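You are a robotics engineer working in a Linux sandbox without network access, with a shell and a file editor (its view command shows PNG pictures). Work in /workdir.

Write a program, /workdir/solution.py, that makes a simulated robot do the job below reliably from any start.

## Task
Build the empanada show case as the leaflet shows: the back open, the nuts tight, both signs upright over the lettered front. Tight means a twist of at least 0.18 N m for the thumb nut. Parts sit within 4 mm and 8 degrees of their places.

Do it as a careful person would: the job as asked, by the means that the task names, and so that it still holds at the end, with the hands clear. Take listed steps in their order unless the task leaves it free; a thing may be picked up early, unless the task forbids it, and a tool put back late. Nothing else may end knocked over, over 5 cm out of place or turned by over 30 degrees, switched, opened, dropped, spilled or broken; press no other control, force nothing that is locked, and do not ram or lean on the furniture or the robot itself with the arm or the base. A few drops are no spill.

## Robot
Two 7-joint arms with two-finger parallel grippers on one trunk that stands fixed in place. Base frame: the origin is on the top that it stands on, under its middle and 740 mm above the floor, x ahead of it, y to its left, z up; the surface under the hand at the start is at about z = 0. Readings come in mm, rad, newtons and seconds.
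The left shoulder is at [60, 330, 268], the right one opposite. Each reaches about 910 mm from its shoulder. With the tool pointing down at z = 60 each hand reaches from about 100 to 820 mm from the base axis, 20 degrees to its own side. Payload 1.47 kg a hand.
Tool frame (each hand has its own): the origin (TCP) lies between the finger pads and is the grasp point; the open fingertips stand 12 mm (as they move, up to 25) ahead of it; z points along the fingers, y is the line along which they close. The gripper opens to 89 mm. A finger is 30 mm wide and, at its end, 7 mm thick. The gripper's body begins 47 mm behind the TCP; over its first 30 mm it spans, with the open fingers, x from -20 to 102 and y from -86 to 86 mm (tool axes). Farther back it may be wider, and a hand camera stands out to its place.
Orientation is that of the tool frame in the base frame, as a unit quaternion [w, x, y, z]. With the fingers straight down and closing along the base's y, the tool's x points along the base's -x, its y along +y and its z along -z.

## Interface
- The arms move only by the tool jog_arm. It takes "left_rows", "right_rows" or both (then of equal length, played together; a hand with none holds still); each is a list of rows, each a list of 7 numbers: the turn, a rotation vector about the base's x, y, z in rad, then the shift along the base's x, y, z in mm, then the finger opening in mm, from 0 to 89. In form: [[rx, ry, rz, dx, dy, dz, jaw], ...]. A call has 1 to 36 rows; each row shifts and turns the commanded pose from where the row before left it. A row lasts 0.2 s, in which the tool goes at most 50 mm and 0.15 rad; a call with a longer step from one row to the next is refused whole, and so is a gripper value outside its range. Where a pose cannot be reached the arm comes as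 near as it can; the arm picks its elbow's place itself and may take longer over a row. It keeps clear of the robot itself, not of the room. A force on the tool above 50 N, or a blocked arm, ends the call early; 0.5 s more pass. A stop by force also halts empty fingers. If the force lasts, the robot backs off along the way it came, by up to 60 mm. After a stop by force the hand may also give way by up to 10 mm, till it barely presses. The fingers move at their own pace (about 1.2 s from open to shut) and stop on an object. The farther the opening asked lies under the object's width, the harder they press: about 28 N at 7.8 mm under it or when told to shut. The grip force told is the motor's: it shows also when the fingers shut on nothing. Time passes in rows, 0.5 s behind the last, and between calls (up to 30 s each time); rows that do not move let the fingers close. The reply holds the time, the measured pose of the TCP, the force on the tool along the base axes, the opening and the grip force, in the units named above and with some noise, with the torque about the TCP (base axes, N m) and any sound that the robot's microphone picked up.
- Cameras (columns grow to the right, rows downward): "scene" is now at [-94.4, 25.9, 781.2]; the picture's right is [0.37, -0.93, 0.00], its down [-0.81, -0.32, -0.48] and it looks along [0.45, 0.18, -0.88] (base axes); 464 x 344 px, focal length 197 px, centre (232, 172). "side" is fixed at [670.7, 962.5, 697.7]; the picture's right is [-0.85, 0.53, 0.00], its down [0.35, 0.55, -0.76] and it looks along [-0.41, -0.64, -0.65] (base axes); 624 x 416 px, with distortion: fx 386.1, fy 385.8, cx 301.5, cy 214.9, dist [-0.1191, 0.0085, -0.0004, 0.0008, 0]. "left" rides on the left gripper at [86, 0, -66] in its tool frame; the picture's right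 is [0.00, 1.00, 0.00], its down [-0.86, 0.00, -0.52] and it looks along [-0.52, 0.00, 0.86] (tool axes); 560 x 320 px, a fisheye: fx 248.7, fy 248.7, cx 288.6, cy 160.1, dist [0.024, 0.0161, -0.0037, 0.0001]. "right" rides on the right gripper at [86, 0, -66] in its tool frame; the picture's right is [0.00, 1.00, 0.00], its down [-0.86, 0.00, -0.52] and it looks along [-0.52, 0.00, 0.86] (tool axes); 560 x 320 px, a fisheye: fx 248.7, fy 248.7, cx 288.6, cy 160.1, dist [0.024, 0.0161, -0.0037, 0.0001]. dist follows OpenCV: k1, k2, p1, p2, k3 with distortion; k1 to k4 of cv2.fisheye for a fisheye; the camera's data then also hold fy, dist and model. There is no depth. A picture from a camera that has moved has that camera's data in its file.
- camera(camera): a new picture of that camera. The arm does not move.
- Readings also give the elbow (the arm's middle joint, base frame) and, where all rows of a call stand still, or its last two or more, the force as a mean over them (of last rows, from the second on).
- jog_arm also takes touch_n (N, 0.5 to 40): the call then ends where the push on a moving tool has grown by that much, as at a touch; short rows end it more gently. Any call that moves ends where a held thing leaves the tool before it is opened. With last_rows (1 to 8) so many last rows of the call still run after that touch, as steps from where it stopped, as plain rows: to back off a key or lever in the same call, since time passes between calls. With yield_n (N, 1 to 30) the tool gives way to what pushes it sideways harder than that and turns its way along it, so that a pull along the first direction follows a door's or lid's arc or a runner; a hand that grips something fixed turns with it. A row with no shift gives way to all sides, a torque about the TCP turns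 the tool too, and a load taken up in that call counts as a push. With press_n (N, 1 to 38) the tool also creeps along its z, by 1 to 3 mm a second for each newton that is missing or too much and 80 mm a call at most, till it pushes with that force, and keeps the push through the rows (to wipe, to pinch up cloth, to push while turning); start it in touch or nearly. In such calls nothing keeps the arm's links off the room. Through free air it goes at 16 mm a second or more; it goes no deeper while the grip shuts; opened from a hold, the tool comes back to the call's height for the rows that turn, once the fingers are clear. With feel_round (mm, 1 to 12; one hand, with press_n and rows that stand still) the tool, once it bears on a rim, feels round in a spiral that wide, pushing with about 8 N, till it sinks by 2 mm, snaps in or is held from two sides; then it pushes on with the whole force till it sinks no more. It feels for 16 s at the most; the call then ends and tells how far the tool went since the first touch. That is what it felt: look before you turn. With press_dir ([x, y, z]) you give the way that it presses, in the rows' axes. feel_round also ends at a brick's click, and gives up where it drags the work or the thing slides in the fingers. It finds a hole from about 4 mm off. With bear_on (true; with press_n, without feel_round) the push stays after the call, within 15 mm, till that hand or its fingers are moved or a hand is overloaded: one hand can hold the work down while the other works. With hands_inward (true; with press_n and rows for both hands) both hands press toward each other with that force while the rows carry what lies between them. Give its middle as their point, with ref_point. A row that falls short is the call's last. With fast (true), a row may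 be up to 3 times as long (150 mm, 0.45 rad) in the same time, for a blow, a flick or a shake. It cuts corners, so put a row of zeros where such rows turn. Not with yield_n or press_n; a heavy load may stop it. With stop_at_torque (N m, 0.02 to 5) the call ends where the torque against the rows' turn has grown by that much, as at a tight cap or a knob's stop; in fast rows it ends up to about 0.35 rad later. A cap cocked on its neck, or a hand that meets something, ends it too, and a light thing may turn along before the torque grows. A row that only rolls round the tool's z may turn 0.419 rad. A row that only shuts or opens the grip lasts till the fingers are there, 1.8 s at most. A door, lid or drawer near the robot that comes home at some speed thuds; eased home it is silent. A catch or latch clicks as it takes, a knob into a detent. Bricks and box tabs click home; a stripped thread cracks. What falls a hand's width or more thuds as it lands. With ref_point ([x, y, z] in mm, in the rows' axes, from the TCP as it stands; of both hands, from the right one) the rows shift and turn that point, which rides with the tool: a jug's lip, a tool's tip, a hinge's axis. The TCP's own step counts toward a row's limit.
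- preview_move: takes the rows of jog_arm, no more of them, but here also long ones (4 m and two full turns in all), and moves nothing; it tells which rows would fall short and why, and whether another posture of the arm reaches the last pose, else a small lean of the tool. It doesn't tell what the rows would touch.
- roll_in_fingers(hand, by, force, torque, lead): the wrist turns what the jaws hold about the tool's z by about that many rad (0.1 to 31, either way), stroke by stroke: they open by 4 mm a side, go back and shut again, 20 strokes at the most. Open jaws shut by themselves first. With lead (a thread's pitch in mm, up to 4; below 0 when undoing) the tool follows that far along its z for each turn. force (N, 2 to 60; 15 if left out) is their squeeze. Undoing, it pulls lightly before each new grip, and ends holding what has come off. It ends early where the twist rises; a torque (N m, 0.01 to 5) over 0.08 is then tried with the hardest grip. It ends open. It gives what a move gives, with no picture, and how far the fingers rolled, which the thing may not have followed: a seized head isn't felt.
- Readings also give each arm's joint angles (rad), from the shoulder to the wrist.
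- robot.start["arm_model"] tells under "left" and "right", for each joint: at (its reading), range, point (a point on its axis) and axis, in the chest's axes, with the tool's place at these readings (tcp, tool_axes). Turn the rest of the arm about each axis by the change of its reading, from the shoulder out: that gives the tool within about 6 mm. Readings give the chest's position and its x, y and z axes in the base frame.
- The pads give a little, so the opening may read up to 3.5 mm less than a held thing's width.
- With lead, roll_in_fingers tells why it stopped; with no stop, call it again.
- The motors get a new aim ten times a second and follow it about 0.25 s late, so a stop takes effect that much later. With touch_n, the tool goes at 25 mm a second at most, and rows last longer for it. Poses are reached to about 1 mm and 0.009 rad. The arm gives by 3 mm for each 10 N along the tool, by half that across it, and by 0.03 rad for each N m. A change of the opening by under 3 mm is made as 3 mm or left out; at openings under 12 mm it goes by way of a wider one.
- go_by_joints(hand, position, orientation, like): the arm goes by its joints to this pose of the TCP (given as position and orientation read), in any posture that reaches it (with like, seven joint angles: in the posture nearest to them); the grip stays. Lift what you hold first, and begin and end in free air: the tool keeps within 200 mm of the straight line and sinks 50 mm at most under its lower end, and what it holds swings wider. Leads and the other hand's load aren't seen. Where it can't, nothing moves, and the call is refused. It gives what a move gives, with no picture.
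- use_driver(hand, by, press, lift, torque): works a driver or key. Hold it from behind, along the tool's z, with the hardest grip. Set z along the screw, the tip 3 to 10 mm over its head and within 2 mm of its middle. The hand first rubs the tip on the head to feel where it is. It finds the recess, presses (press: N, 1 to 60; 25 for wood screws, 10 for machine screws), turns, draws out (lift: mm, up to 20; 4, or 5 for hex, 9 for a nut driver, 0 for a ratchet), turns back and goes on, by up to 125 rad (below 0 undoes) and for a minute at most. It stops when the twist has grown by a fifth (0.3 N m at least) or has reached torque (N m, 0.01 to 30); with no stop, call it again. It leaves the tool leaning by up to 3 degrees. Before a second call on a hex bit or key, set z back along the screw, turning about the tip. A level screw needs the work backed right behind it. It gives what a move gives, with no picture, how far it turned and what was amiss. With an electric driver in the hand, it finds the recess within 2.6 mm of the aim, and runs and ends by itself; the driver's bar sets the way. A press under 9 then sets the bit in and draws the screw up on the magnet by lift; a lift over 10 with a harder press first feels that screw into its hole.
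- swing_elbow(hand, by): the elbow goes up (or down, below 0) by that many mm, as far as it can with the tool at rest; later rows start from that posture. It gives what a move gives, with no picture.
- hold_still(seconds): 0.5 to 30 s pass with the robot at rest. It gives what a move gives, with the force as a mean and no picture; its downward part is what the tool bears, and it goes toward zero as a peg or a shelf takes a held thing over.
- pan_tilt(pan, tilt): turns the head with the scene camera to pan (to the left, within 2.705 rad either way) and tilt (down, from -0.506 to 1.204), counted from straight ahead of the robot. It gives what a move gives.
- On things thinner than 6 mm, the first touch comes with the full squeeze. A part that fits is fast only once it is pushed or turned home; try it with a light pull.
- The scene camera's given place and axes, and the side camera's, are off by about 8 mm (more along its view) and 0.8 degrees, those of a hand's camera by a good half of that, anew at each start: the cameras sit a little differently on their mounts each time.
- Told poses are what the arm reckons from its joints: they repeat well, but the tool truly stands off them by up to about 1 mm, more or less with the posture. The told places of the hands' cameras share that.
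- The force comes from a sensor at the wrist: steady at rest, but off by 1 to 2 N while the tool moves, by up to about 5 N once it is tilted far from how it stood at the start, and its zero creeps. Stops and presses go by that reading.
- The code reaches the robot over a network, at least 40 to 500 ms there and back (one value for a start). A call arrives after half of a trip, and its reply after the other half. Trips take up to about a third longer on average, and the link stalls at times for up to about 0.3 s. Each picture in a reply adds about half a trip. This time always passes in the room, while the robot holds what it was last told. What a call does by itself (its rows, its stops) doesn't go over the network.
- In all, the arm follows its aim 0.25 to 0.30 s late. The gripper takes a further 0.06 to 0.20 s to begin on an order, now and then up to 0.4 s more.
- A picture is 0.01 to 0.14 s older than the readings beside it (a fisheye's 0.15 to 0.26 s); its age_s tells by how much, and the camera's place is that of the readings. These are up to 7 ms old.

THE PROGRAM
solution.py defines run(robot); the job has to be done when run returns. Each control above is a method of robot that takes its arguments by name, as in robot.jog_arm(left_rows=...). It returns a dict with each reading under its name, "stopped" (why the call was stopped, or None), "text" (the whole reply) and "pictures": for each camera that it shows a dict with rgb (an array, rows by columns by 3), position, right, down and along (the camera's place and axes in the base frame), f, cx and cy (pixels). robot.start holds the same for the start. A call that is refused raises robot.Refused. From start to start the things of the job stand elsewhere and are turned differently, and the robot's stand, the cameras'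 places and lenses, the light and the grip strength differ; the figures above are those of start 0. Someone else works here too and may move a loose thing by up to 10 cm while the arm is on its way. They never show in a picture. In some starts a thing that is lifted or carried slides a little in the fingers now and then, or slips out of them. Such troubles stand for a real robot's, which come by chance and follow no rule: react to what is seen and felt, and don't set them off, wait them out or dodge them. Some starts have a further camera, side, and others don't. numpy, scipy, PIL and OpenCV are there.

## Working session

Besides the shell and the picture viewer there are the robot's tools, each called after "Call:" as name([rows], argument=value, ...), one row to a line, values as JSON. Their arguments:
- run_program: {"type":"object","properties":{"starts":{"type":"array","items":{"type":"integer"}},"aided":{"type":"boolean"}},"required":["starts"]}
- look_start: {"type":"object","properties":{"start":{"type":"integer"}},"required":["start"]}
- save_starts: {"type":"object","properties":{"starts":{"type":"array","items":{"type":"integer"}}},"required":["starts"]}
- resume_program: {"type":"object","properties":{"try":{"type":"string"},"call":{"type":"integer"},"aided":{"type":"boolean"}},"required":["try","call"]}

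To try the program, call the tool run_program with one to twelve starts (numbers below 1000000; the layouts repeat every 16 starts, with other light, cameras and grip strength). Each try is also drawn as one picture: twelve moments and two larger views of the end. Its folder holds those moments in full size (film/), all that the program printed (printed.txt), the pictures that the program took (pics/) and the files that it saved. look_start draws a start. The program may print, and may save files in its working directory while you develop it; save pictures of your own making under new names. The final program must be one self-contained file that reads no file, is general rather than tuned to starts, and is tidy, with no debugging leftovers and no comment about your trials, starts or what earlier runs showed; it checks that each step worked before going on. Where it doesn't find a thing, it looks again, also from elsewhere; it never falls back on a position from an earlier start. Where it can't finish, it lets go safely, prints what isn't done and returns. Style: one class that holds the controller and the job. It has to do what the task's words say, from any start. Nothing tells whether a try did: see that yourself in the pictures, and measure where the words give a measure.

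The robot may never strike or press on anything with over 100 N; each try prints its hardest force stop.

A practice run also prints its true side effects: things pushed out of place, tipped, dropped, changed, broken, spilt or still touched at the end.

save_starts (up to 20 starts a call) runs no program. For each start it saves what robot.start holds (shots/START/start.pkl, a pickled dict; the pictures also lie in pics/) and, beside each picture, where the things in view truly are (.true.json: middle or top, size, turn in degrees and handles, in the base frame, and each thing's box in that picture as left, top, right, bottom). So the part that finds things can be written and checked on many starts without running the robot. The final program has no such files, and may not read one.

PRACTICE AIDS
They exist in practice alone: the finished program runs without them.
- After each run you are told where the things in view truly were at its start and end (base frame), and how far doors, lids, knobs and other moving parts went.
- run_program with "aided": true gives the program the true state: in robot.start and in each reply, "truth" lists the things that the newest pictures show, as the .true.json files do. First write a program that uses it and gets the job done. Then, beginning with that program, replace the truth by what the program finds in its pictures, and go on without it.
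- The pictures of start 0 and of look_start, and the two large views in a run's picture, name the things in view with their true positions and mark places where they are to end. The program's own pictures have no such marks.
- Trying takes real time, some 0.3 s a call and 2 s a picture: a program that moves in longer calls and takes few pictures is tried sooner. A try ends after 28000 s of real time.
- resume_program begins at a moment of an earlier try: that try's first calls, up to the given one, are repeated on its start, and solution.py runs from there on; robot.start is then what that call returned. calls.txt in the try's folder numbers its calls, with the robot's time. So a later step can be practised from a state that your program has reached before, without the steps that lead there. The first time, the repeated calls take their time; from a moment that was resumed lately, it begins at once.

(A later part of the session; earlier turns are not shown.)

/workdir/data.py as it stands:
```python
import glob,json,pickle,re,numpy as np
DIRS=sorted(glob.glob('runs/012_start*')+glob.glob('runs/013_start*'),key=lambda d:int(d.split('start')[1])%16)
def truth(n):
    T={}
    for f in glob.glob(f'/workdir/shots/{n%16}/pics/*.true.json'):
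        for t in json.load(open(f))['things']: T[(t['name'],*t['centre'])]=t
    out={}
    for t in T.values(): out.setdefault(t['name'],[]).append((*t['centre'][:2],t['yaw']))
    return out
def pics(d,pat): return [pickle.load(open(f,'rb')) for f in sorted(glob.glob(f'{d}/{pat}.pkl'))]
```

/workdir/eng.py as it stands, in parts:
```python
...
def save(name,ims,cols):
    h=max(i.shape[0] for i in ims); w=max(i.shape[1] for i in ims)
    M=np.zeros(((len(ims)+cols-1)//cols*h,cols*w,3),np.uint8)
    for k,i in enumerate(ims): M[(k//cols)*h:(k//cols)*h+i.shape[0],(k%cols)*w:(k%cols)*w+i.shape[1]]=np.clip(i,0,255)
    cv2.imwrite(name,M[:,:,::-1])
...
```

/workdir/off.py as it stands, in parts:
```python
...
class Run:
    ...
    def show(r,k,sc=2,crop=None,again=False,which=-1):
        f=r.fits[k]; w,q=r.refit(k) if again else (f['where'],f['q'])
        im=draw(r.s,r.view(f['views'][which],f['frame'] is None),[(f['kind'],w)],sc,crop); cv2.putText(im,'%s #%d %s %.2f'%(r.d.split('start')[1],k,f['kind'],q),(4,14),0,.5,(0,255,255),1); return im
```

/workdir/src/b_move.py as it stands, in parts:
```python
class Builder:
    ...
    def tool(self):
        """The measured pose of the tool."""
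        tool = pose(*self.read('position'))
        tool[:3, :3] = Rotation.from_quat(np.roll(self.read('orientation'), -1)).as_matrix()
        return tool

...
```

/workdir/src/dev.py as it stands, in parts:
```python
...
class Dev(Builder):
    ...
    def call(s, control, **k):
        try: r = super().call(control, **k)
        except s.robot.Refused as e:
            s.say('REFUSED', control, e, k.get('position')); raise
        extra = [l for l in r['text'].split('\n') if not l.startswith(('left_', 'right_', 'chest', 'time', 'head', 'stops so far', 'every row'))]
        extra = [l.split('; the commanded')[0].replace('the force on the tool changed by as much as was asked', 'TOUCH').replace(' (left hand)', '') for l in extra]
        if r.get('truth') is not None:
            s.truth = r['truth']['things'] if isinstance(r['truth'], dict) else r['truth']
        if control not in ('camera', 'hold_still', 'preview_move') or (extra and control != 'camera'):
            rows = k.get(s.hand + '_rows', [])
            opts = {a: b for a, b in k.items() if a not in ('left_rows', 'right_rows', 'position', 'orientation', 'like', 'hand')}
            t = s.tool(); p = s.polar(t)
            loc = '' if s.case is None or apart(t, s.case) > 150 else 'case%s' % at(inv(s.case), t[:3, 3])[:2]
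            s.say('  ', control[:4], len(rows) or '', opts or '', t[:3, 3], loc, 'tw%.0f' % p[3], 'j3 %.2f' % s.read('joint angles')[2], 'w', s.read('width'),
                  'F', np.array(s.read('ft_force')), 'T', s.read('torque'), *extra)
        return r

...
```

Call:
run_program(starts=[0,1,2,3], aided=true)

```text
start 0: the program ran to its end; ended at 328 s after 181 calls; force stops 0; side effects: sc tray is still touched; picture: runs/014_start0/film.png
truly, at the start (base frame, mm): show case base middle [400.0, 195.0, 84.0], turned -93.0 degrees; tea light middle [331.0, 29.0, 8.0], turned -100.0 degrees; tea light middle [449.0, 29.0, 8.0], turned -87.0 degrees; warming tray middle [391.0, -110.0, 10.0], turned -112.0 degrees; slotted post middle [130.0, -38.0, 68.0], turned -79.0 degrees; slotted post middle [141.0, -97.0, 68.0], turned -79.0 degrees; slotted post middle [152.0, -156.0, 68.0], turned -79.0 degrees; slotted post middle [164.0, -215.0, 68.0], turned -79.0 degrees; long pane middle [208.0, 504.0, 67.0], turned -121.0 degrees; short pane middle [146.0, 488.0, 67.0], turned -121.0 degrees; short pane middle [154.0, 589.0, 67.0], turned -121.0 degrees; show case roof middle [456.0, 511.0, 17.0], turned -103.0 degrees; black flavour sign middle [189.0, 78.0, 30.0], turned -63.0 degrees; yellow flavour sign middle [232.0, 100.0, 30.0], turned -63.0 degrees; thumb nut middle [102.0, 246.0, 7.0], turned -112.0 degrees; thumb nut middle [252.0, 221.0, 7.0], turned -89.0 degrees
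truly, at the end (base frame, mm): show case base middle [400.0, 195.0, 84.0], turned -93.0 degrees; tea light middle [398.0, 167.0, 35.0], turned -79.0 degrees; tea light middle [401.0, 223.0, 35.0], turned -45.0 degrees; warming tray middle [399.0, 196.0, 81.0], turned -93.0 degrees; slotted post middle [130.0, -38.0, 68.0], turned -79.0 degrees; slotted post middle [141.0, -97.0, 68.0], turned -79.0 degrees; slotted post middle [152.0, -156.0, 68.0], turned -79.0 degrees; slotted post middle [164.0, -215.0, 68.0], turned -79.0 degrees; long pane middle [208.0, 504.0, 67.0], turned -121.0 degrees; short pane middle [146.0, 488.0, 67.0], turned -121.0 degrees; short pane middle [154.0, 589.0, 67.0], turned -121.0 degrees; show case roof middle [456.0, 511.0, 17.0], turned -103.0 degrees; black flavour sign middle [189.0, 78.0, 30.0], turned -63.0 degrees; yellow flavour sign middle [232.0, 100.0, 30.0], turned -63.0 degrees; thumb nut middle [102.0, 246.0, 7.0], turned -112.0 degrees; thumb nut middle [252.0, 221.0, 7.0], turned -89.0 degrees
tray: the tray left the fingers
tray: the tray left the fingers
tray: the case is not where it was
Traceback (most recent call last):
  File "solution.py", line 936, in build_in
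    method(place)
    ~~~~~~^^^^^^^
  File "solution.py", line 848, in set_tray
    self.seat(self.bring(place, LEDGE + 9))
              ~~~~~~~~~~^^^^^^^^^^^^^^^^^^
  File "solution.py", line 822, in bring
    raise Trouble('the case is not where it was')
<run_path>.Trouble: the case is not where it was

end 328.3 ['tea light']

start 1: the program ran to its end; ended at 183 s after 111 calls; force stops 0; side effects: sc tray is still touched; picture: runs/014_start1/film.png
truly, at the start (base frame, mm): show case base middle [408.0, 194.0, 84.0], turned -88.0 degrees; tea light middle [199.0, 137.0, 8.0], turned -112.0 degrees; tea light middle [381.0, 16.0, 8.0], turned -93.0 degrees; warming tray middle [361.0, -121.0, 10.0], turned -92.0 degrees; slotted post middle [89.0, 91.0, 68.0], turned -90.0 degrees; slotted post middle [89.0, 31.0, 68.0], turned -90.0 degrees; slotted post middle [89.0, -29.0, 68.0], turned -90.0 degrees; slotted post middle [89.0, -89.0, 68.0], turned -90.0 degrees; long pane middle [233.0, 557.0, 67.0], turned -69.0 degrees; short pane middle [207.0, 499.0, 67.0], turned -69.0 degrees; short pane middle [133.0, 566.0, 67.0], turned -69.0 degrees; show case roof middle [448.0, 516.0, 17.0], turned -124.0 degrees; black flavour sign middle [192.0, 32.0, 30.0], turned -113.0 degrees; yellow flavour sign middle [237.0, 13.0, 30.0], turned -113.0 degrees; thumb nut middle [205.0, 353.0, 7.0], turned -90.0 degrees; thumb nut middle [160.0, 291.0, 7.0], turned -99.0 degrees
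truly, at the end (base frame, mm): show case base middle [408.0, 194.0, 84.0], turned -88.0 degrees; tea light middle [409.0, 167.0, 35.0], turned -65.0 degrees; tea light middle [407.0, 221.0, 35.0], turned -76.0 degrees; warming tray middle [407.0, 197.0, 80.0], turned -88.0 degrees; slotted post middle [89.0, 91.0, 68.0], turned -90.0 degrees; slotted post middle [89.0, 31.0, 68.0], turned -90.0 degrees; slotted post middle [89.0, -29.0, 68.0], turned -90.0 degrees; slotted post middle [89.0, -89.0, 68.0], turned -90.0 degrees; long pane middle [233.0, 557.0, 67.0], turned -69.0 degrees; short pane middle [207.0, 499.0, 67.0], turned -69.0 degrees; short pane middle [133.0, 566.0, 67.0], turned -69.0 degrees; show case roof middle [448.0, 516.0, 17.0], turned -124.0 degrees; black flavour sign middle [192.0, 32.0, 30.0], turned -113.0 degrees; yellow flavour sign middle [237.0, 13.0, 30.0], turned -113.0 degrees; thumb nut middle [205.0, 353.0, 7.0], turned -90.0 degrees; thumb nut middle [160.0, 291.0, 7.0], turned -99.0 degrees
tray: the case is not where it was
Traceback (most recent call last):
  File "solution.py", line 936, in build_in
    method(place)
    ~~~~~~^^^^^^^
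  File "solution.py", line 848, in set_tray
    self.seat(self.bring(place, LEDGE + 9))
              ~~~~~~~~~~^^^^^^^^^^^^^^^^^^
  File "solution.py", line 822, in bring
    raise Trouble('the case is not where it was')
<run_path>.Trouble: the case is not where it was

end 182.8 ['tea light']

start 2: the program ran to its end; ended at 262 s after 142 calls; force stops 0; side effects: sc post0 is still touched; picture: runs/014_start2/film.png
truly, at the start (base frame, mm): show case base middle [390.0, 235.0, 84.0], turned -84.0 degrees; tea light middle [250.0, 164.0, 8.0], turned -72.0 degrees; tea light middle [263.0, 29.0, 8.0], turned -104.0 degrees; warming tray middle [375.0, -147.0, 10.0], turned -57.0 degrees; slotted post middle [189.0, -9.0, 68.0], turned -93.0 degrees; slotted post middle [187.0, -69.0, 68.0], turned -93.0 degrees; slotted post middle [184.0, -129.0, 68.0], turned -93.0 degrees; slotted post middle [181.0, -189.0, 68.0], turned -93.0 degrees; long pane middle [241.0, 539.0, 67.0], turned -108.0 degrees; short pane middle [184.0, 510.0, 67.0], turned -108.0 degrees; short pane middle [168.0, 609.0, 67.0], turned -108.0 degrees; show case roof middle [444.0, 520.0, 17.0], turned -97.0 degrees; black flavour sign middle [133.0, 99.0, 30.0], turned -78.0 degrees; yellow flavour sign middle [179.0, 109.0, 30.0], turned -78.0 degrees; thumb nut middle [94.0, 250.0, 7.0], turned -89.0 degrees; thumb nut middle [256.0, 362.0, 7.0], turned -75.0 degrees
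truly, at the end (base frame, mm): show case base middle [390.0, 235.0, 84.0], turned -84.0 degrees; tea light middle [387.0, 263.0, 35.0], turned 9.0 degrees; tea light middle [392.0, 208.0, 35.0], turned -8.0 degrees; warming tray middle [390.0, 236.0, 63.0], turned 96.0 degrees; slotted post middle [339.0, 128.0, 145.0], turned -84.0 degrees; slotted post middle [187.0, -69.0, 68.0], turned -93.0 degrees; slotted post middle [184.0, -129.0, 68.0], turned -93.0 degrees; slotted post middle [181.0, -189.0, 68.0], turned -93.0 degrees; long pane middle [241.0, 539.0, 67.0], turned -108.0 degrees; short pane middle [184.0, 510.0, 67.0], turned -108.0 degrees; short pane middle [168.0, 609.0, 67.0], turned -108.0 degrees; show case roof middle [444.0, 520.0, 17.0], turned -97.0 degrees; black flavour sign middle [133.0, 99.0, 30.0], turned -78.0 degrees; yellow flavour sign middle [179.0, 109.0, 30.0], turned -78.0 degrees; thumb nut middle [94.0, 250.0, 7.0], turned -89.0 degrees; thumb nut middle [256.0, 362.0, 7.0], turned -75.0 degrees
post: the post stuck on its rod
Traceback (most recent call last):
  File "solution.py", line 1038, in build_in
    s.say('=====', kind, place[:2, 3]); super().build_in(kind, place, method)
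                                        ~~~~~~~~~~~~~~~~^^^^^^^^^^^^^^^^^^^^^
  File "solution.py", line 936, in build_in
    method(place)
    ~~~~~~^^^^^^^
  File "solution.py", line 854, in set_post
    raise Trouble('the post stuck on its rod')
<run_path>.Trouble: the post stuck on its rod

end 262.1 ['tray']

start 3: the program ran to its end; ended at 282 s after 137 calls; force stops 0; side effects: sc tray is still touched; picture: runs/014_start3/film.png
truly, at the start (base frame, mm): show case base middle [374.0, 225.0, 84.0], turned -81.0 degrees; tea light middle [297.0, 13.0, 8.0], turned -105.0 degrees; tea light middle [426.0, 59.0, 8.0], turned -94.0 degrees; warming tray middle [394.0, -77.0, 10.0], turned -86.0 degrees; slotted post middle [217.0, -14.0, 68.0], turned -88.0 degrees; slotted post middle [219.0, -74.0, 68.0], turned -88.0 degrees; slotted post middle [220.0, -134.0, 68.0], turned -88.0 degrees; slotted post middle [222.0, -194.0, 68.0], turned -88.0 degrees; long pane middle [221.0, 528.0, 67.0], turned -99.0 degrees; short pane middle [169.0, 490.0, 67.0], turned -99.0 degrees; short pane middle [139.0, 586.0, 67.0], turned -99.0 degrees; show case roof middle [425.0, 509.0, 17.0], turned -105.0 degrees; black flavour sign middle [130.0, 95.0, 30.0], turned -67.0 degrees; yellow flavour sign middle [174.0, 114.0, 30.0], turned -67.0 degrees; thumb nut middle [135.0, 270.0, 7.0], turned -103.0 degrees; thumb nut middle [157.0, 322.0, 7.0], turned -100.0 degrees
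truly, at the end (base frame, mm): show case base middle [374.0, 225.0, 84.0], turned -81.0 degrees; tea light middle [379.0, 197.0, 35.0], turned -93.0 degrees; tea light middle [371.0, 253.0, 35.0], turned -100.0 degrees; warming tray middle [374.0, 225.0, 306.0], turned -81.0 degrees; slotted post middle [217.0, -14.0, 68.0], turned -88.0 degrees; slotted post middle [219.0, -74.0, 68.0], turned -88.0 degrees; slotted post middle [220.0, -134.0, 68.0], turned -88.0 degrees; slotted post middle [222.0, -194.0, 68.0], turned -88.0 degrees; long pane middle [221.0, 528.0, 67.0], turned -99.0 degrees; short pane middle [169.0, 490.0, 67.0], turned -99.0 degrees; short pane middle [139.0, 586.0, 67.0], turned -99.0 degrees; show case roof middle [425.0, 509.0, 17.0], turned -105.0 degrees; black flavour sign middle [130.0, 95.0, 30.0], turned -67.0 degrees; yellow flavour sign middle [174.0, 114.0, 30.0], turned -67.0 degrees; thumb nut middle [135.0, 270.0, 7.0], turned -103.0 degrees; thumb nut middle [157.0, 322.0, 7.0], turned -100.0 degrees
tea light: the tea light is not where it was
tray: the case is not where it was
Traceback (most recent call last):
  File "solution.py", line 936, in build_in
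    method(place)
    ~~~~~~^^^^^^^
  File "solution.py", line 848, in set_tray
    self.seat(self.bring(place, LEDGE + 9))
              ~~~~~~~~~~^^^^^^^^^^^^^^^^^^
  File "solution.py", line 822, in bring
    raise Trouble('the case is not where it was')
<run_path>.Trouble: the case is not where it was

end 281.6 ['tea light']
```

```bash
cd /workdir; sed -n '/=====/,$p' runs/014_start0/log.txt | grep -v "spot" | cut -c1-220 | awk 'NR<=22 || /tray/ || /PRINT/ || /left the/' | head -70; echo; sed -n '/===== post/,$p' runs/014_start2/log.txt | cut -c1-220; grep -B6 -A22 "PRINT tea" runs/014_start3/log.txt | grep -v " go_b" | cut -c1-200 | head -14
```

```text
  61.2 ===== tea light [-28.   0.]
  89.7    jog_ 1  [397.7 136.1 314.5] case[59.4  1.1] tw-62 j3 -0.02 w 88.8 F [ 0.   0.  -0.3] T [-0.01, 0.0, 0.0] left joints allow a turn about the tool's z of: [2.094, -5.236]
  92.1    go_b   [448.9  30.2 315.1]  tw-97 j3 0.02 w 88.8 F [ 0.1 -0.1  0.1] T [0.0, 0.01, 0.0]
  93.3  fit#41 tea light v11 q0.90 [448.7  28.9] d [ 0.  -0.4]  vs truth [-0.3 -0.1] 0.0 z0 tilt 0
  96.4    jog_ 7  [448.5  28.3  56.5]  tw-97 j3 0.04 w 58.0 F [-0.1 -0.2 -0.2] T [0.01, -0.01, 0.0] left joints allow a turn about the tool's z of: [2.094, -5.411]
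  97.5  fit#42 tea light v12 q0.86 [448.1  29.8] d [-0.6  0.8]  vs truth [-0.9  0.8] 0.0 z0 tilt 0
  98.5    jog_ 1  [448.   29.3  56.5]  tw-97 j3 0.04 w 58.0 F [-0.3  0.1 -0.3] T [-0.01, -0.05, 0.0] left joints allow a turn about the tool's z of: [2.094, -5.411]
 100.4    jog_ 6 {'touch_n': 5} [448.2  29.3  31.1]  tw-97 j3 0.05 w 58.0 F [-0.1  0.2 -0.3] T [-0.04, -0.01, 0.0] left joints allow a turn about the tool's z of: [2.094, -5.411]
 102.4    jog_ 1  [448.3  29.3  31.1]  tw-97 j3 0.05 w 38.0 F [-0.1  0.3  0.1] T [-0.05, -0.01, 0.0] left joints allow a turn about the tool's z of: [2.094, -5.411]
 103.8    jog_ 4  [447.8  29.3  53. ]  tw-97 j3 0.05 w 38.0 F [ 0.1 -0.1 -0.3] T [0.01, 0.02, 0.0] left joints allow a turn about the tool's z of: [2.094, -5.411]
 105.9    jog_ 7  [447.1  29.6 313.8]  tw-97 j3 0.09 w 38.0 F [ 0.   0.  -0.5] T [0.01, 0.01, -0.01] left joints allow a turn about the tool's z of: [1.222, -4.712]
 108.8    jog_ 9  [401.1 223.4 314. ] case[-28.   0.] tw-75 j3 -0.10 w 38.0 F [ 0.2  0.2 -0.3] T [-0.03, 0.02, 0.0] left joints allow a turn about the tool's z of: [1.92, -5.585]
 110.0    truth in hand [-0.1  0.4  0.3] tilt 0
 110.0  fit#43 tea light v13 q0.76 [401.3 221.1] d [ 1.8 -2.1] HELD 
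 110.0  fit#44 base v13 q1.00 [399.8 195.5] d [-0.1  0.1 -0.1]  vs truth [-0.2  0.5] 0.0 z0 tilt 0
 112.1    jog_ 6  [401.  222.7  78.4] case[-27.2  -0.2] tw-75 j3 -0.13 w 38.0 F [ 0.  -0.1  0. ] T [0.0, 0.0, 0.01] left joints allow a turn about the tool's z of: [1.745, -4.363]
 113.2    truth in hand [-0.1 -0.  -0. ] tilt 0
 113.2  fit#45 tea light v14 q0.74 [400.9 221.9] d [ 0.9 -0.3] HELD 
 113.2  fit#46 base v14 q0.82 [399.2 195.6] d [-0.  -0.6  0.1]  vs truth [-0.8  0.6] 0.1 z0 tilt 0
 114.3    jog_ 1  [401.  222.9  78. ] case[-27.4   0.4] tw-75 j3 -0.13 w 38.0 F [ 0.   0.1 -0.2] T [-0.02, 0.01, 0.0] left joints allow a turn about the tool's z of: [1.745, -4.363]
 116.7    jog_ 9 {'touch_n': 3} [400.7 223.1  58.2] case[-27.6   0.1] tw-76 j3 -0.13 w 38.0 F [-0.1  0.2  0.4] T [-0.02, -0.02, 0.0] left joints allow a turn about the tool's z of: [1.745, -4.363] stopped in row 9: TOUCH
 118.0    jog_ 1  [400.7 223.1  58.1] case[-27.6   0.1] tw-76 j3 -0.13 w 57.6 F [0.  0.2 0.1] T [-0.04, 0.0, 0.0] left joints allow a turn about the tool's z of: [1.745, -4.363]
 170.6 ===== tray [0. 0.]
 173.8  fit#57 tray v21 q0.93 [ 391.9 -110.9] d [ 1.3 -1.3 -0.3]  vs truth [ 0.9 -0.9] -0.3 z0 tilt 0
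 177.4  fit#58 tray v22 q0.73 [ 389.7 -110.6] d [-0.6  2.1  0.1]  vs truth [-1.3 -0.6] -0.2 z0 tilt 0
 184.0    jog_ 4  [ 389.3 -111.3   40. ]  tw-59 j3 0.04 w 76.0 F [-0.1 -0.3 -0.2] T [0.03, -0.02, 0.0] left joints allow a turn about the tool's z of: [2.618, -4.712] stopped in row 4: the held thing left the tool
 184.0 PRINT tray: the tray left the fingers
 214.9  fit#85 tray v29 q0.73 [ 389.2 -111.5] d [ 0.9 -0.9 -0.2]  vs truth [-0.8 -1.5] -0.2 z0 tilt 0
 241.0  fit#99 tray v30 q0.90 [ 390.5 -111. ] d [ 1.  -1.1 -0.1]  vs truth [ 0.5 -1. ] -0.3 z0 tilt 0
 244.3  fit#100 tray v31 q0.64 [ 388.4 -110.6] d [-0.4  2.1  0.4]  vs truth [-1.6 -0.6] 0.1 z0 tilt 0
 254.5    jog_ 11  [419.1   7.5 314.2]  tw-63 j3 0.03 w 76.0 F [ 0.3 -0.1 -0.2] T [0.02, 0.05, -0.01] left joints allow a turn about the tool's z of: [1.92, -4.014] heard: thud stopped in row 5: the held thing left the t
 254.5 PRINT tray: the tray left the fingers
 283.4  fit#127 tray v38 q0.79 [410.3 -59.3] d [ 1.3 -1.9 -0.8]  vs truth [1.3 1.7] 0.2 z0 tilt 0
 309.2  fit#141 tray v39 q0.95 [410.4 -61.7] d [-2.2 -0.9 -0.1]  vs truth [ 1.4 -0.7] 0.1 z0 tilt 0
 312.6  fit#142 tray v40 q0.95 [408.4 -61.4] d [-0.3  2.   0.2]  vs truth [-0.6 -0.4] 0.4 z0 tilt 0
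 325.0  fit#143 tray v41 q0.80 [399.8 198.2] d [-2.2  5.4 -0.5] HELD 
 328.3  fit#145 tray v42 q0.74 [398.9 198.5] d [-2.6  4.7 -1.8] HELD 
 328.3 PRINT tray: the case is not where it was
 328.3 PRINT Traceback (most recent call last):
  File "solution.py", line 848, in set_tray

 212.9 ===== post [102. -62.]
 217.3    go_b   [189.9  -8.2 315.5]  tw-24 j3 0.02 w 88.8 F [ 0.2 -0.3 -0.3] T [0.04, 0.05, 0.03]
 218.8  fit#65 post v26 q0.98 [190.1  -8.4] d [-0.5 -0.   0.2]  vs truth [1.1 0.6] 0.4 z8 tilt 0
 221.0    jog_ 4  [190.4  -8.5 168.3]  tw-24 j3 0.04 w 44.4 F [ 0.2 -0.4 -0.1] T [0.03, 0.03, 0.03] left joints allow a turn about the tool's z of: [2.793, -4.363]
 222.2  fit#66 post v27 q0.94 [189.5  -8.5] d [-0.1  0.6  0.2]  vs truth [0.5 0.5] 0.5 z8 tilt 0
 223.7    jog_ 1  [189.8  -8.  167.9]  tw-24 j3 0.05 w 44.4 F [ 0.1  0.  -0.3] T [0.0, 0.02, 0.03] left joints allow a turn about the tool's z of: [2.793, -4.363]
 226.5    jog_ 10 {'touch_n': 5} [190.   -9.  122.1]  tw-23 j3 0.06 w 44.4 F [ 0.   0.  -0.1] T [0.0, 0.0, 0.03] left joints allow a turn about the tool's z of: [2.793, -4.189]
 228.0    jog_ 1  [190.   -8.9 122.2]  tw-23 j3 0.06 w 24.0 F [ 0.  -0.1 -0.3] T [0.0, 0.01, 0.03] left joints allow a turn about the tool's z of: [2.793, -4.189]
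 229.6    jog_ 4  [189.6  -8.2 143.7]  tw-23 j3 0.06 w 24.0 F [ 0.2 -0.2 -1.5] T [0.02, 0.03, 0.03] left joints allow a turn about the tool's z of: [2.793, -4.189]
 231.5    jog_ 5  [189.9  -7.8 314.3]  tw-23 j3 0.04 w 24.0 F [ 0.1 -0.2 -1.4] T [0.03, 0.03, 0.03] left joints allow a turn about the tool's z of: [2.793, -4.363]
 233.9    jog_ 8  [338.6 127.9 314.8] case[102.  -62.3] tw-48 j3 -0.27 w 24.0 F [ 0.  -0.1 -1.3] T [0.01, 0.02, 0.03] left joints allow a turn about the tool's z of: [3.491, -4.712]
 235.4    truth in hand [0.8 0.6 2.5] tilt 0
 235.4  fit#67 post v28 q0.68 [338.2 129.5] d [-1.6  2.4 -0.7] HELD 
 235.4  fit#68 base v28 q0.99 [390.1 240.5] d [-4.7  0.6 -0.1]  vs truth [0.1 5.5] -0.1 z0 tilt 0
 236.9    jog_ 1  [338.5 132.6 295.4] case[102.1 -62.4] tw-49 j3 -0.28 w 24.0 F [ 0.2  0.3 -1.5] T [-0.05, 0.03, 0.03] left joints allow a turn about the tool's z of: [3.491, -4.712]
 238.1    truth in hand [0.5 0.4 2. ] tilt 0
 238.1  fit#69 post v29 q0.78 [338.  133.9] d [-1.4  2.7 -0.5] HELD 
 238.1  fit#70 base v29 q0.99 [390.5 239.6] d [0.9 0.3 0.1]  vs truth [0.5 4.6] -0.0 z0 tilt 0
 239.6    jog_ 1  [339.3 132.  294.7] case[101.7 -62.1] tw-49 j3 -0.28 w 24.0 F [ 0.2 -0.1 -1.3] T [0.0, 0.04, 0.03] left joints allow a turn about the tool's z of: [3.491, -4.712]
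 241.6    jog_ 9 {'touch_n': 3} [339.6 131.4 283.3] case[102.4 -61.9] tw-49 j3 -0.28 w 24.0 F [-0.2  0.1  0.1] T [-0.03, 0.0, 0.03] left joints allow a turn about the tool's z of: [3.491, -4.712] stopped in row 6: TOUCH
 252.7    jog_ 3 {'press_n': 8, 'feel_round': 4} [340.2 128.1 203. ] case[105.7 -61.6] tw-48 j3 -0.29 w 24.0 F [ 0.3 -0.1 -1.3] T [0.01, 0.06, 0.03] left joints allow a turn about the tool's z of: [3.142, -4.712] the lef
 258.1    jog_ 23 {'touch_n': 3} [340.  128.6 269.9] case[105.2 -61.7] tw-48 j3 -0.26 w 24.0 F [ 0.2 -0.1 -1.4] T [0.01, 0.04, 0.02] left joints allow a turn about the tool's z of: [3.491, -4.712]
 262.1    jog_ 23 {'touch_n': 6} [339.7 129.6 201.5] case[104.2 -61.9] tw-48 j3 -0.28 w 24.0 F [-1.  -3.9 -2. ] T [-0.16, 0.05, 0.03] left joints allow a turn about the tool's z of: [3.142, -4.712] stopped in row 16: TOU
 262.1 PRINT post: the post stuck on its rod
 262.1 PRINT Traceback (most recent call last):
  File "solution.py", line 1038, in build_in
    s.say('=====', kind, place[:2, 3]); super().build_in(kind, place, method)
                                        ~~~~~~~~~~~~~~~~^^^^^^^^^^^^^^^^^^^^^
  File "solution.py", line 936, in build_in
    method(place)
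    ~~~~~~^^^^^^^
  File "solution.py", line 854, in set_post
    raise Trouble('the post stuck on its rod')
<run_path>.Trouble: the post stuck on its rod

 262.1 END
 141.8  fit#48 tea light v15 q0.90 [370.9 253.8] d [-0.3  1.3]  vs truth [-0.1  0.8] 0.0 z27 tilt 0
 141.8 ===== tea light [28.  0.]
 147.3  fit#49 tea light v16 q0.94 [296.6  13. ] d [-0.3 -0.7]  vs truth [-0.4  0. ] 0.0 z0 tilt 0
 150.3    jog_ 7  [296.8  13.2  55.8]  tw-142 j3 0.01 w 57.6 F [0.  0.2 0.5] T [-0.03, 0.01, 0.01] left joints allow a turn about the tool's z of: [0.524, -5.585]
 151.7  fit#50 tea light v17 q0.12 [298.2   9.1] d [ 1.6 -3.9]  vs truth [-72.8 -34.9] 0.0 z0 tilt 0
 151.7 PRINT tea light: the tea light is not where it was
 153.5    jog_ 1  [297.   13.1  56.1]  tw-142 j3 0.01 w 57.6 F [0.1 0.  0.8] T [0.0, 0.02, 0.01] left joints allow a turn about the tool's z of: [0.524, -5.585]
 155.8    jog_ 7  [297.   13.3 314.9]  tw-142 j3 0.03 w 57.6 F [0.1 0.4 0.4] T [-0.05, 0.02, 0.0] left joints allow a turn about the tool's z of: [0.524, -6.283]
 189.0  fit#51 base v24 q0.91 [373.7 226.1] d [-0.5 -0.1  0. ]  vs truth [-0.3  1.1] -0.5 z0 tilt 0
 189.0  spot roof 1.03[424. 508.]
 189.0  fit#52 roof v24 q0.93 [424.6 510.4] d [-2.5  0.  -0.9]  vs truth [-0.4  1.4] 0.1 z0 tilt 0
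 189.0  spot pane rack 0.40[176. 532.] 0.25[220. -96.] 0.24[ 556. -280.]
 189.0  fit#53 pane rack v24 q0.53 [176.4 536.5] d [4.5 0.4 1.1]  
 189.0  fit#54 pane rack v24 q0.73 [176.1 536.4] d [-4.3 -0.7  1. ]  
```

```bash
cd /workdir && sed -i "s/'every row'))/'every row', 'left joints allow', 'right joints allow'))/" src/dev.py && cat > lg <<'E'
#!/bin/bash
sed -e 's/left joints allow a turn about the tool.s z of: \[[^]]*\]//; s/  */ /g; s/\[ /[/g; s/j3 [-0-9.]* //' "$@"
E
chmod +x lg; ./lg runs/014_start0/log.txt | awk '$1>176 && $1<188 || $1>244 && $1<257' | cut -c1-200; cat > t.py <<'E'
from off import *
a=Run('014_start0'); b=Run('014_start2')
save('v/a.png',[a.show(k,1.4) for k in (58,142,143,144)]+[b.show(k,1.4) for k in (67,68,70,66)],2)
E
python3 t.py; grep -B8 -A3 "left the tool" runs/00[5-8]*/printed.txt | cut -c1-170 | head -40
```

```text
 176.1 jog_ 7 [392.1 -110.5 60.2] tw-59 w 88.8 F [-0.3 0.2 -0.2] T [-0.03, -0.04, 0.0] 
 177.4 fit#58 tray v22 q0.73 [389.7 -110.6] d [-0.6 2.1 0.1] vs truth [-1.3 -0.6] -0.2 z0 tilt 0
 178.5 jog_ 1 [388.9 -110.4 59.9] tw-59 w 88.8 F [0.1 -0.1 0. ] T [0.0, 0.01, 0.0] 
 180.9 jog_ 9 {'touch_n': 5} [389. -110.5 17.7] tw-59 w 88.8 F [-0.2 -0.1 -0.2] T [0.01, -0.02, 0.01] 
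 182.2 jog_ 1 [389.5 -110.8 18.5] tw-59 w 84.8 F [0.4 -0.3 0.7] T [-0.14, 0.05, 0.03] 
 184.0 jog_ 4 [389.3 -111.3 40. ] tw-59 w 76.0 F [-0.1 -0.3 -0.2] T [0.03, -0.02, 0.0] stopped in row 4: the held thing left the tool
 184.0 PRINT tray: the tray left the fingers
 185.2 jog_ 1 [389.3 -111.3 39.9] tw-59 w 88.8 F [0. -0.4 -0.2] T [0.04, -0.01, 0.0] 
 187.3 jog_ 7 [388.1 -112.2 314.8] tw-59 w 88.8 F [0.3 0.2 -0.4] T [-0.04, 0.05, 0.0] 
 244.3 fit#100 tray v31 q0.64 [388.4 -110.6] d [-0.4 2.1 0.4] vs truth [-1.6 -0.6] 0.1 z0 tilt 0
 245.4 jog_ 1 [388.6 -110.6 59.9] tw-59 w 88.8 F [-0.3 -0.3 -0.2] T [0.04, -0.04, -0.01] 
 247.9 jog_ 9 {'touch_n': 5} [388.4 -110.8 17.7] tw-59 w 88.8 F [0.1 -0.2 0.1] T [0.01, 0.02, 0.0] 
 249.4 jog_ 1 [388.5 -110.9 18. ] tw-59 w 84.8 F [0.2 0.1 0.4] T [-0.13, -0.01, 0.03] 
 250.8 jog_ 4 [388.1 -110.8 39.8] tw-59 w 84.8 F [0. 0. -1.5] T [-0.01, -0.01, -0.01] 
 253.0 jog_ 7 [388.4 -110.4 314.9] tw-59 w 84.8 F [0.1 -0.4 -1.4] T [0.04, 0.02, -0.01] 
 254.5 jog_ 11 [419.1 7.5 314.2] tw-63 w 76.0 F [0.3 -0.1 -0.2] T [0.02, 0.05, -0.01] heard: thud stopped in row 5: the held thing left the tool
 254.5 PRINT tray: the tray left the fingers
 255.8 jog_ 1 [419.3 7.4 313.9] tw-63 w 88.8 F [-0.1 -0.3 -0.1] T [0.03, -0.01, 0.0] 
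runs/006_start0/printed.txt-    dq [ 0.08  0.   -0.07 -0.   -0.01  0.    0.01]
runs/006_start0/printed.txt-go 6.3 r [331.4  29.4 230. ] err [-0.3  0.1 -0.6] [-0.   -0.16 -0.04] F [0.0, 0.1, 0.0] w 88.8 [ 0.86 -0.06  0.07  2.11  0.    1.09 -0.59]
runs/006_start0/printed.txt-    dq [-0.06 -0.    0.07  0.    0.   -0.    0.  ]
runs/006_start0/printed.txt- 8.2 r [331.4  29.4  60. ] err [3.4 4.6 7.3] [ 0.96 -0.35 -0.12] F [2.2, 4.2, 10.4] w 60.0 [ 0.94  0.21 -0.02  2.31  0.02  0.61 -0.6 ]
runs/006_start0/printed.txt-   F [2.2, 4.3, 10.3] T [0.21, 0.2, -0.15] w 60.0 [334.6, 34.0, 67.3]
runs/006_start0/printed.txt- 11.9 r [331.4  29.4  27. ] err [ 3.6 -0.3  1.7] [ 0.5   0.47 -0.77] F [5.0, -0.8, 2.4] w 60.0 [ 0.93  0.3  -0.01  2.32  0.03  0.52 -0.61]
runs/006_start0/printed.txt- 13.9 r [331.4  29.4  27. ] err [ 3.4 -0.5  1.6] [ 0.42  0.56 -0.77] F [4.9, 0.3, 3.4] w 37.6 [ 0.92  0.3  -0.01  2.31  0.03  0.53 -0.61]
runs/006_start0/printed.txt-   grip 37.6 15.6
runs/006_start0/printed.txt:   TEXT ['stopped in row 6 (right hand): the held thing left the tool; the commanded pose is now the measured one']
runs/006_start0/printed.txt:STOPPED stopped in row 6 (right hand): the held thing left the tool; the commanded pose is now the measured one
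runs/006_start0/printed.txt- 17.0 r [331.4  29.4 230. ] err [ -0.1   0.2 -43.6] [0.08 0.08 0.2 ] F [-0.2, 0.2, 0.2] w 31.6 [ 0.92 -0.02  0.01  2.19  0.    0.97 -0.6 ]
runs/006_start0/printed.txt-   F [-0.1, 0.1, -0.1] T [-0.02, -0.02, -0.01] w 31.6 [331.3, 29.7, 186.4]
runs/006_start0/printed.txt- 21.1 r [401.6 223.9 230. ] err [-0.2  0.  -0.2] [-0.16  0.17  0.  ] F [-0.1, 0.3, 0.3] w 31.6 [ 0.98  0.68  0.07  1.07 -0.04  1.39 -0.48]
--
runs/008_start0/printed.txt-   grip 4.0 25.8
runs/008_start0/printed.txt- 490.9 l [208. 504. 150.] err [ 0.  -0.4  0.2] [-0.06  0.1  -0.18] F [0.1, -0.5, -1.5] w 4.0 [-0.85 -0.84 -0.02  2.94 -0.02  1.04  0.17]
runs/008_start0/printed.txt- 492.7 l [208. 504. 330.] err [-0.4 -0.6 -0.5] [-0.06  0.1  -0.18] F [-0.2, -0.5, -1.3] w 4.0 [-0.83 -0.87 -0.02  2.44 -0.02  1.58  0.18]
runs/008_start0/printed.txt-   F [-0.1, -0.5, -1.3] T [0.06, -0.01, -0.01] w 4.0 [207.7, 503.6, 329.3]
runs/008_start0/printed.txt-go 497.7 l [330. 150. 330.] err [-0.4 -0.5 -0.1] [-0.11 -0.11 -0.34] F [0.2, -0.3, -1.2] w 4.0 [ 0.6  -0.53 -0.01  2.24 -0.    1.43  0.59]
runs/008_start0/printed.txt-go 501.0 r [330.   40.5 348.7] err [-0.2  0.4  0.3] [ 0.05 -0.1  -0.21] F [-0.2, -0.2, -0.3] w 44.4 [ 0.76 -0.43  0.01  2.33  0.68  0.84  1.97
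runs/008_start0/printed.txt-go 506.6 l [330. 150. 330.] err [ 0.  -0.4 -0.1] [ 0.11  0.   -0.34] F [0.1, -0.3, -1.1] w 4.0 [ 0.61 -0.52 -0.02  2.23 -0.01  1.43 -2.55]
runs/008_start0/printed.txt-go 511.3 r [ 330. -400.  380.] err [-0.5 -0.1  0.1] [-0.11 -0.23 -0.11] F [-0.6, -0.3, -0.5] w 44.8 [-0.24 -0.65 -0.01  2.18 -0.01  1.62 -0.25
runs/008_start0/printed.txt:   TEXT ['heard: thud, thud', 'stopped (left hand): the held thing left the tool; the commanded pose is now the measured one']
runs/008_start0/printed.txt-go 513.9 l [338.1 199.4 330. ] err [ -5.3 -36.2   0.3] [ -0.11   0.35 160.1 ] F [0.0, -0.4, -0.2] w 0.0 [ 0.55 -0.54 -0.    2.25  0.    1.44 -
runs/008_start0/printed.txt-    dq [ 0.11  0.04 -0.   -0.03  0.   -0.01 -3.38]
runs/008_start0/printed.txt- 515.0 l [338.1 199.4 270. ] err [ -4.5 -36.9   0.3] [  0.12   0.11 160.1 ] F [-0.1, -0.2, 0.2] w 0.0 [ 0.55 -0.54  0.    2.42  0.    1.26 -1.
```

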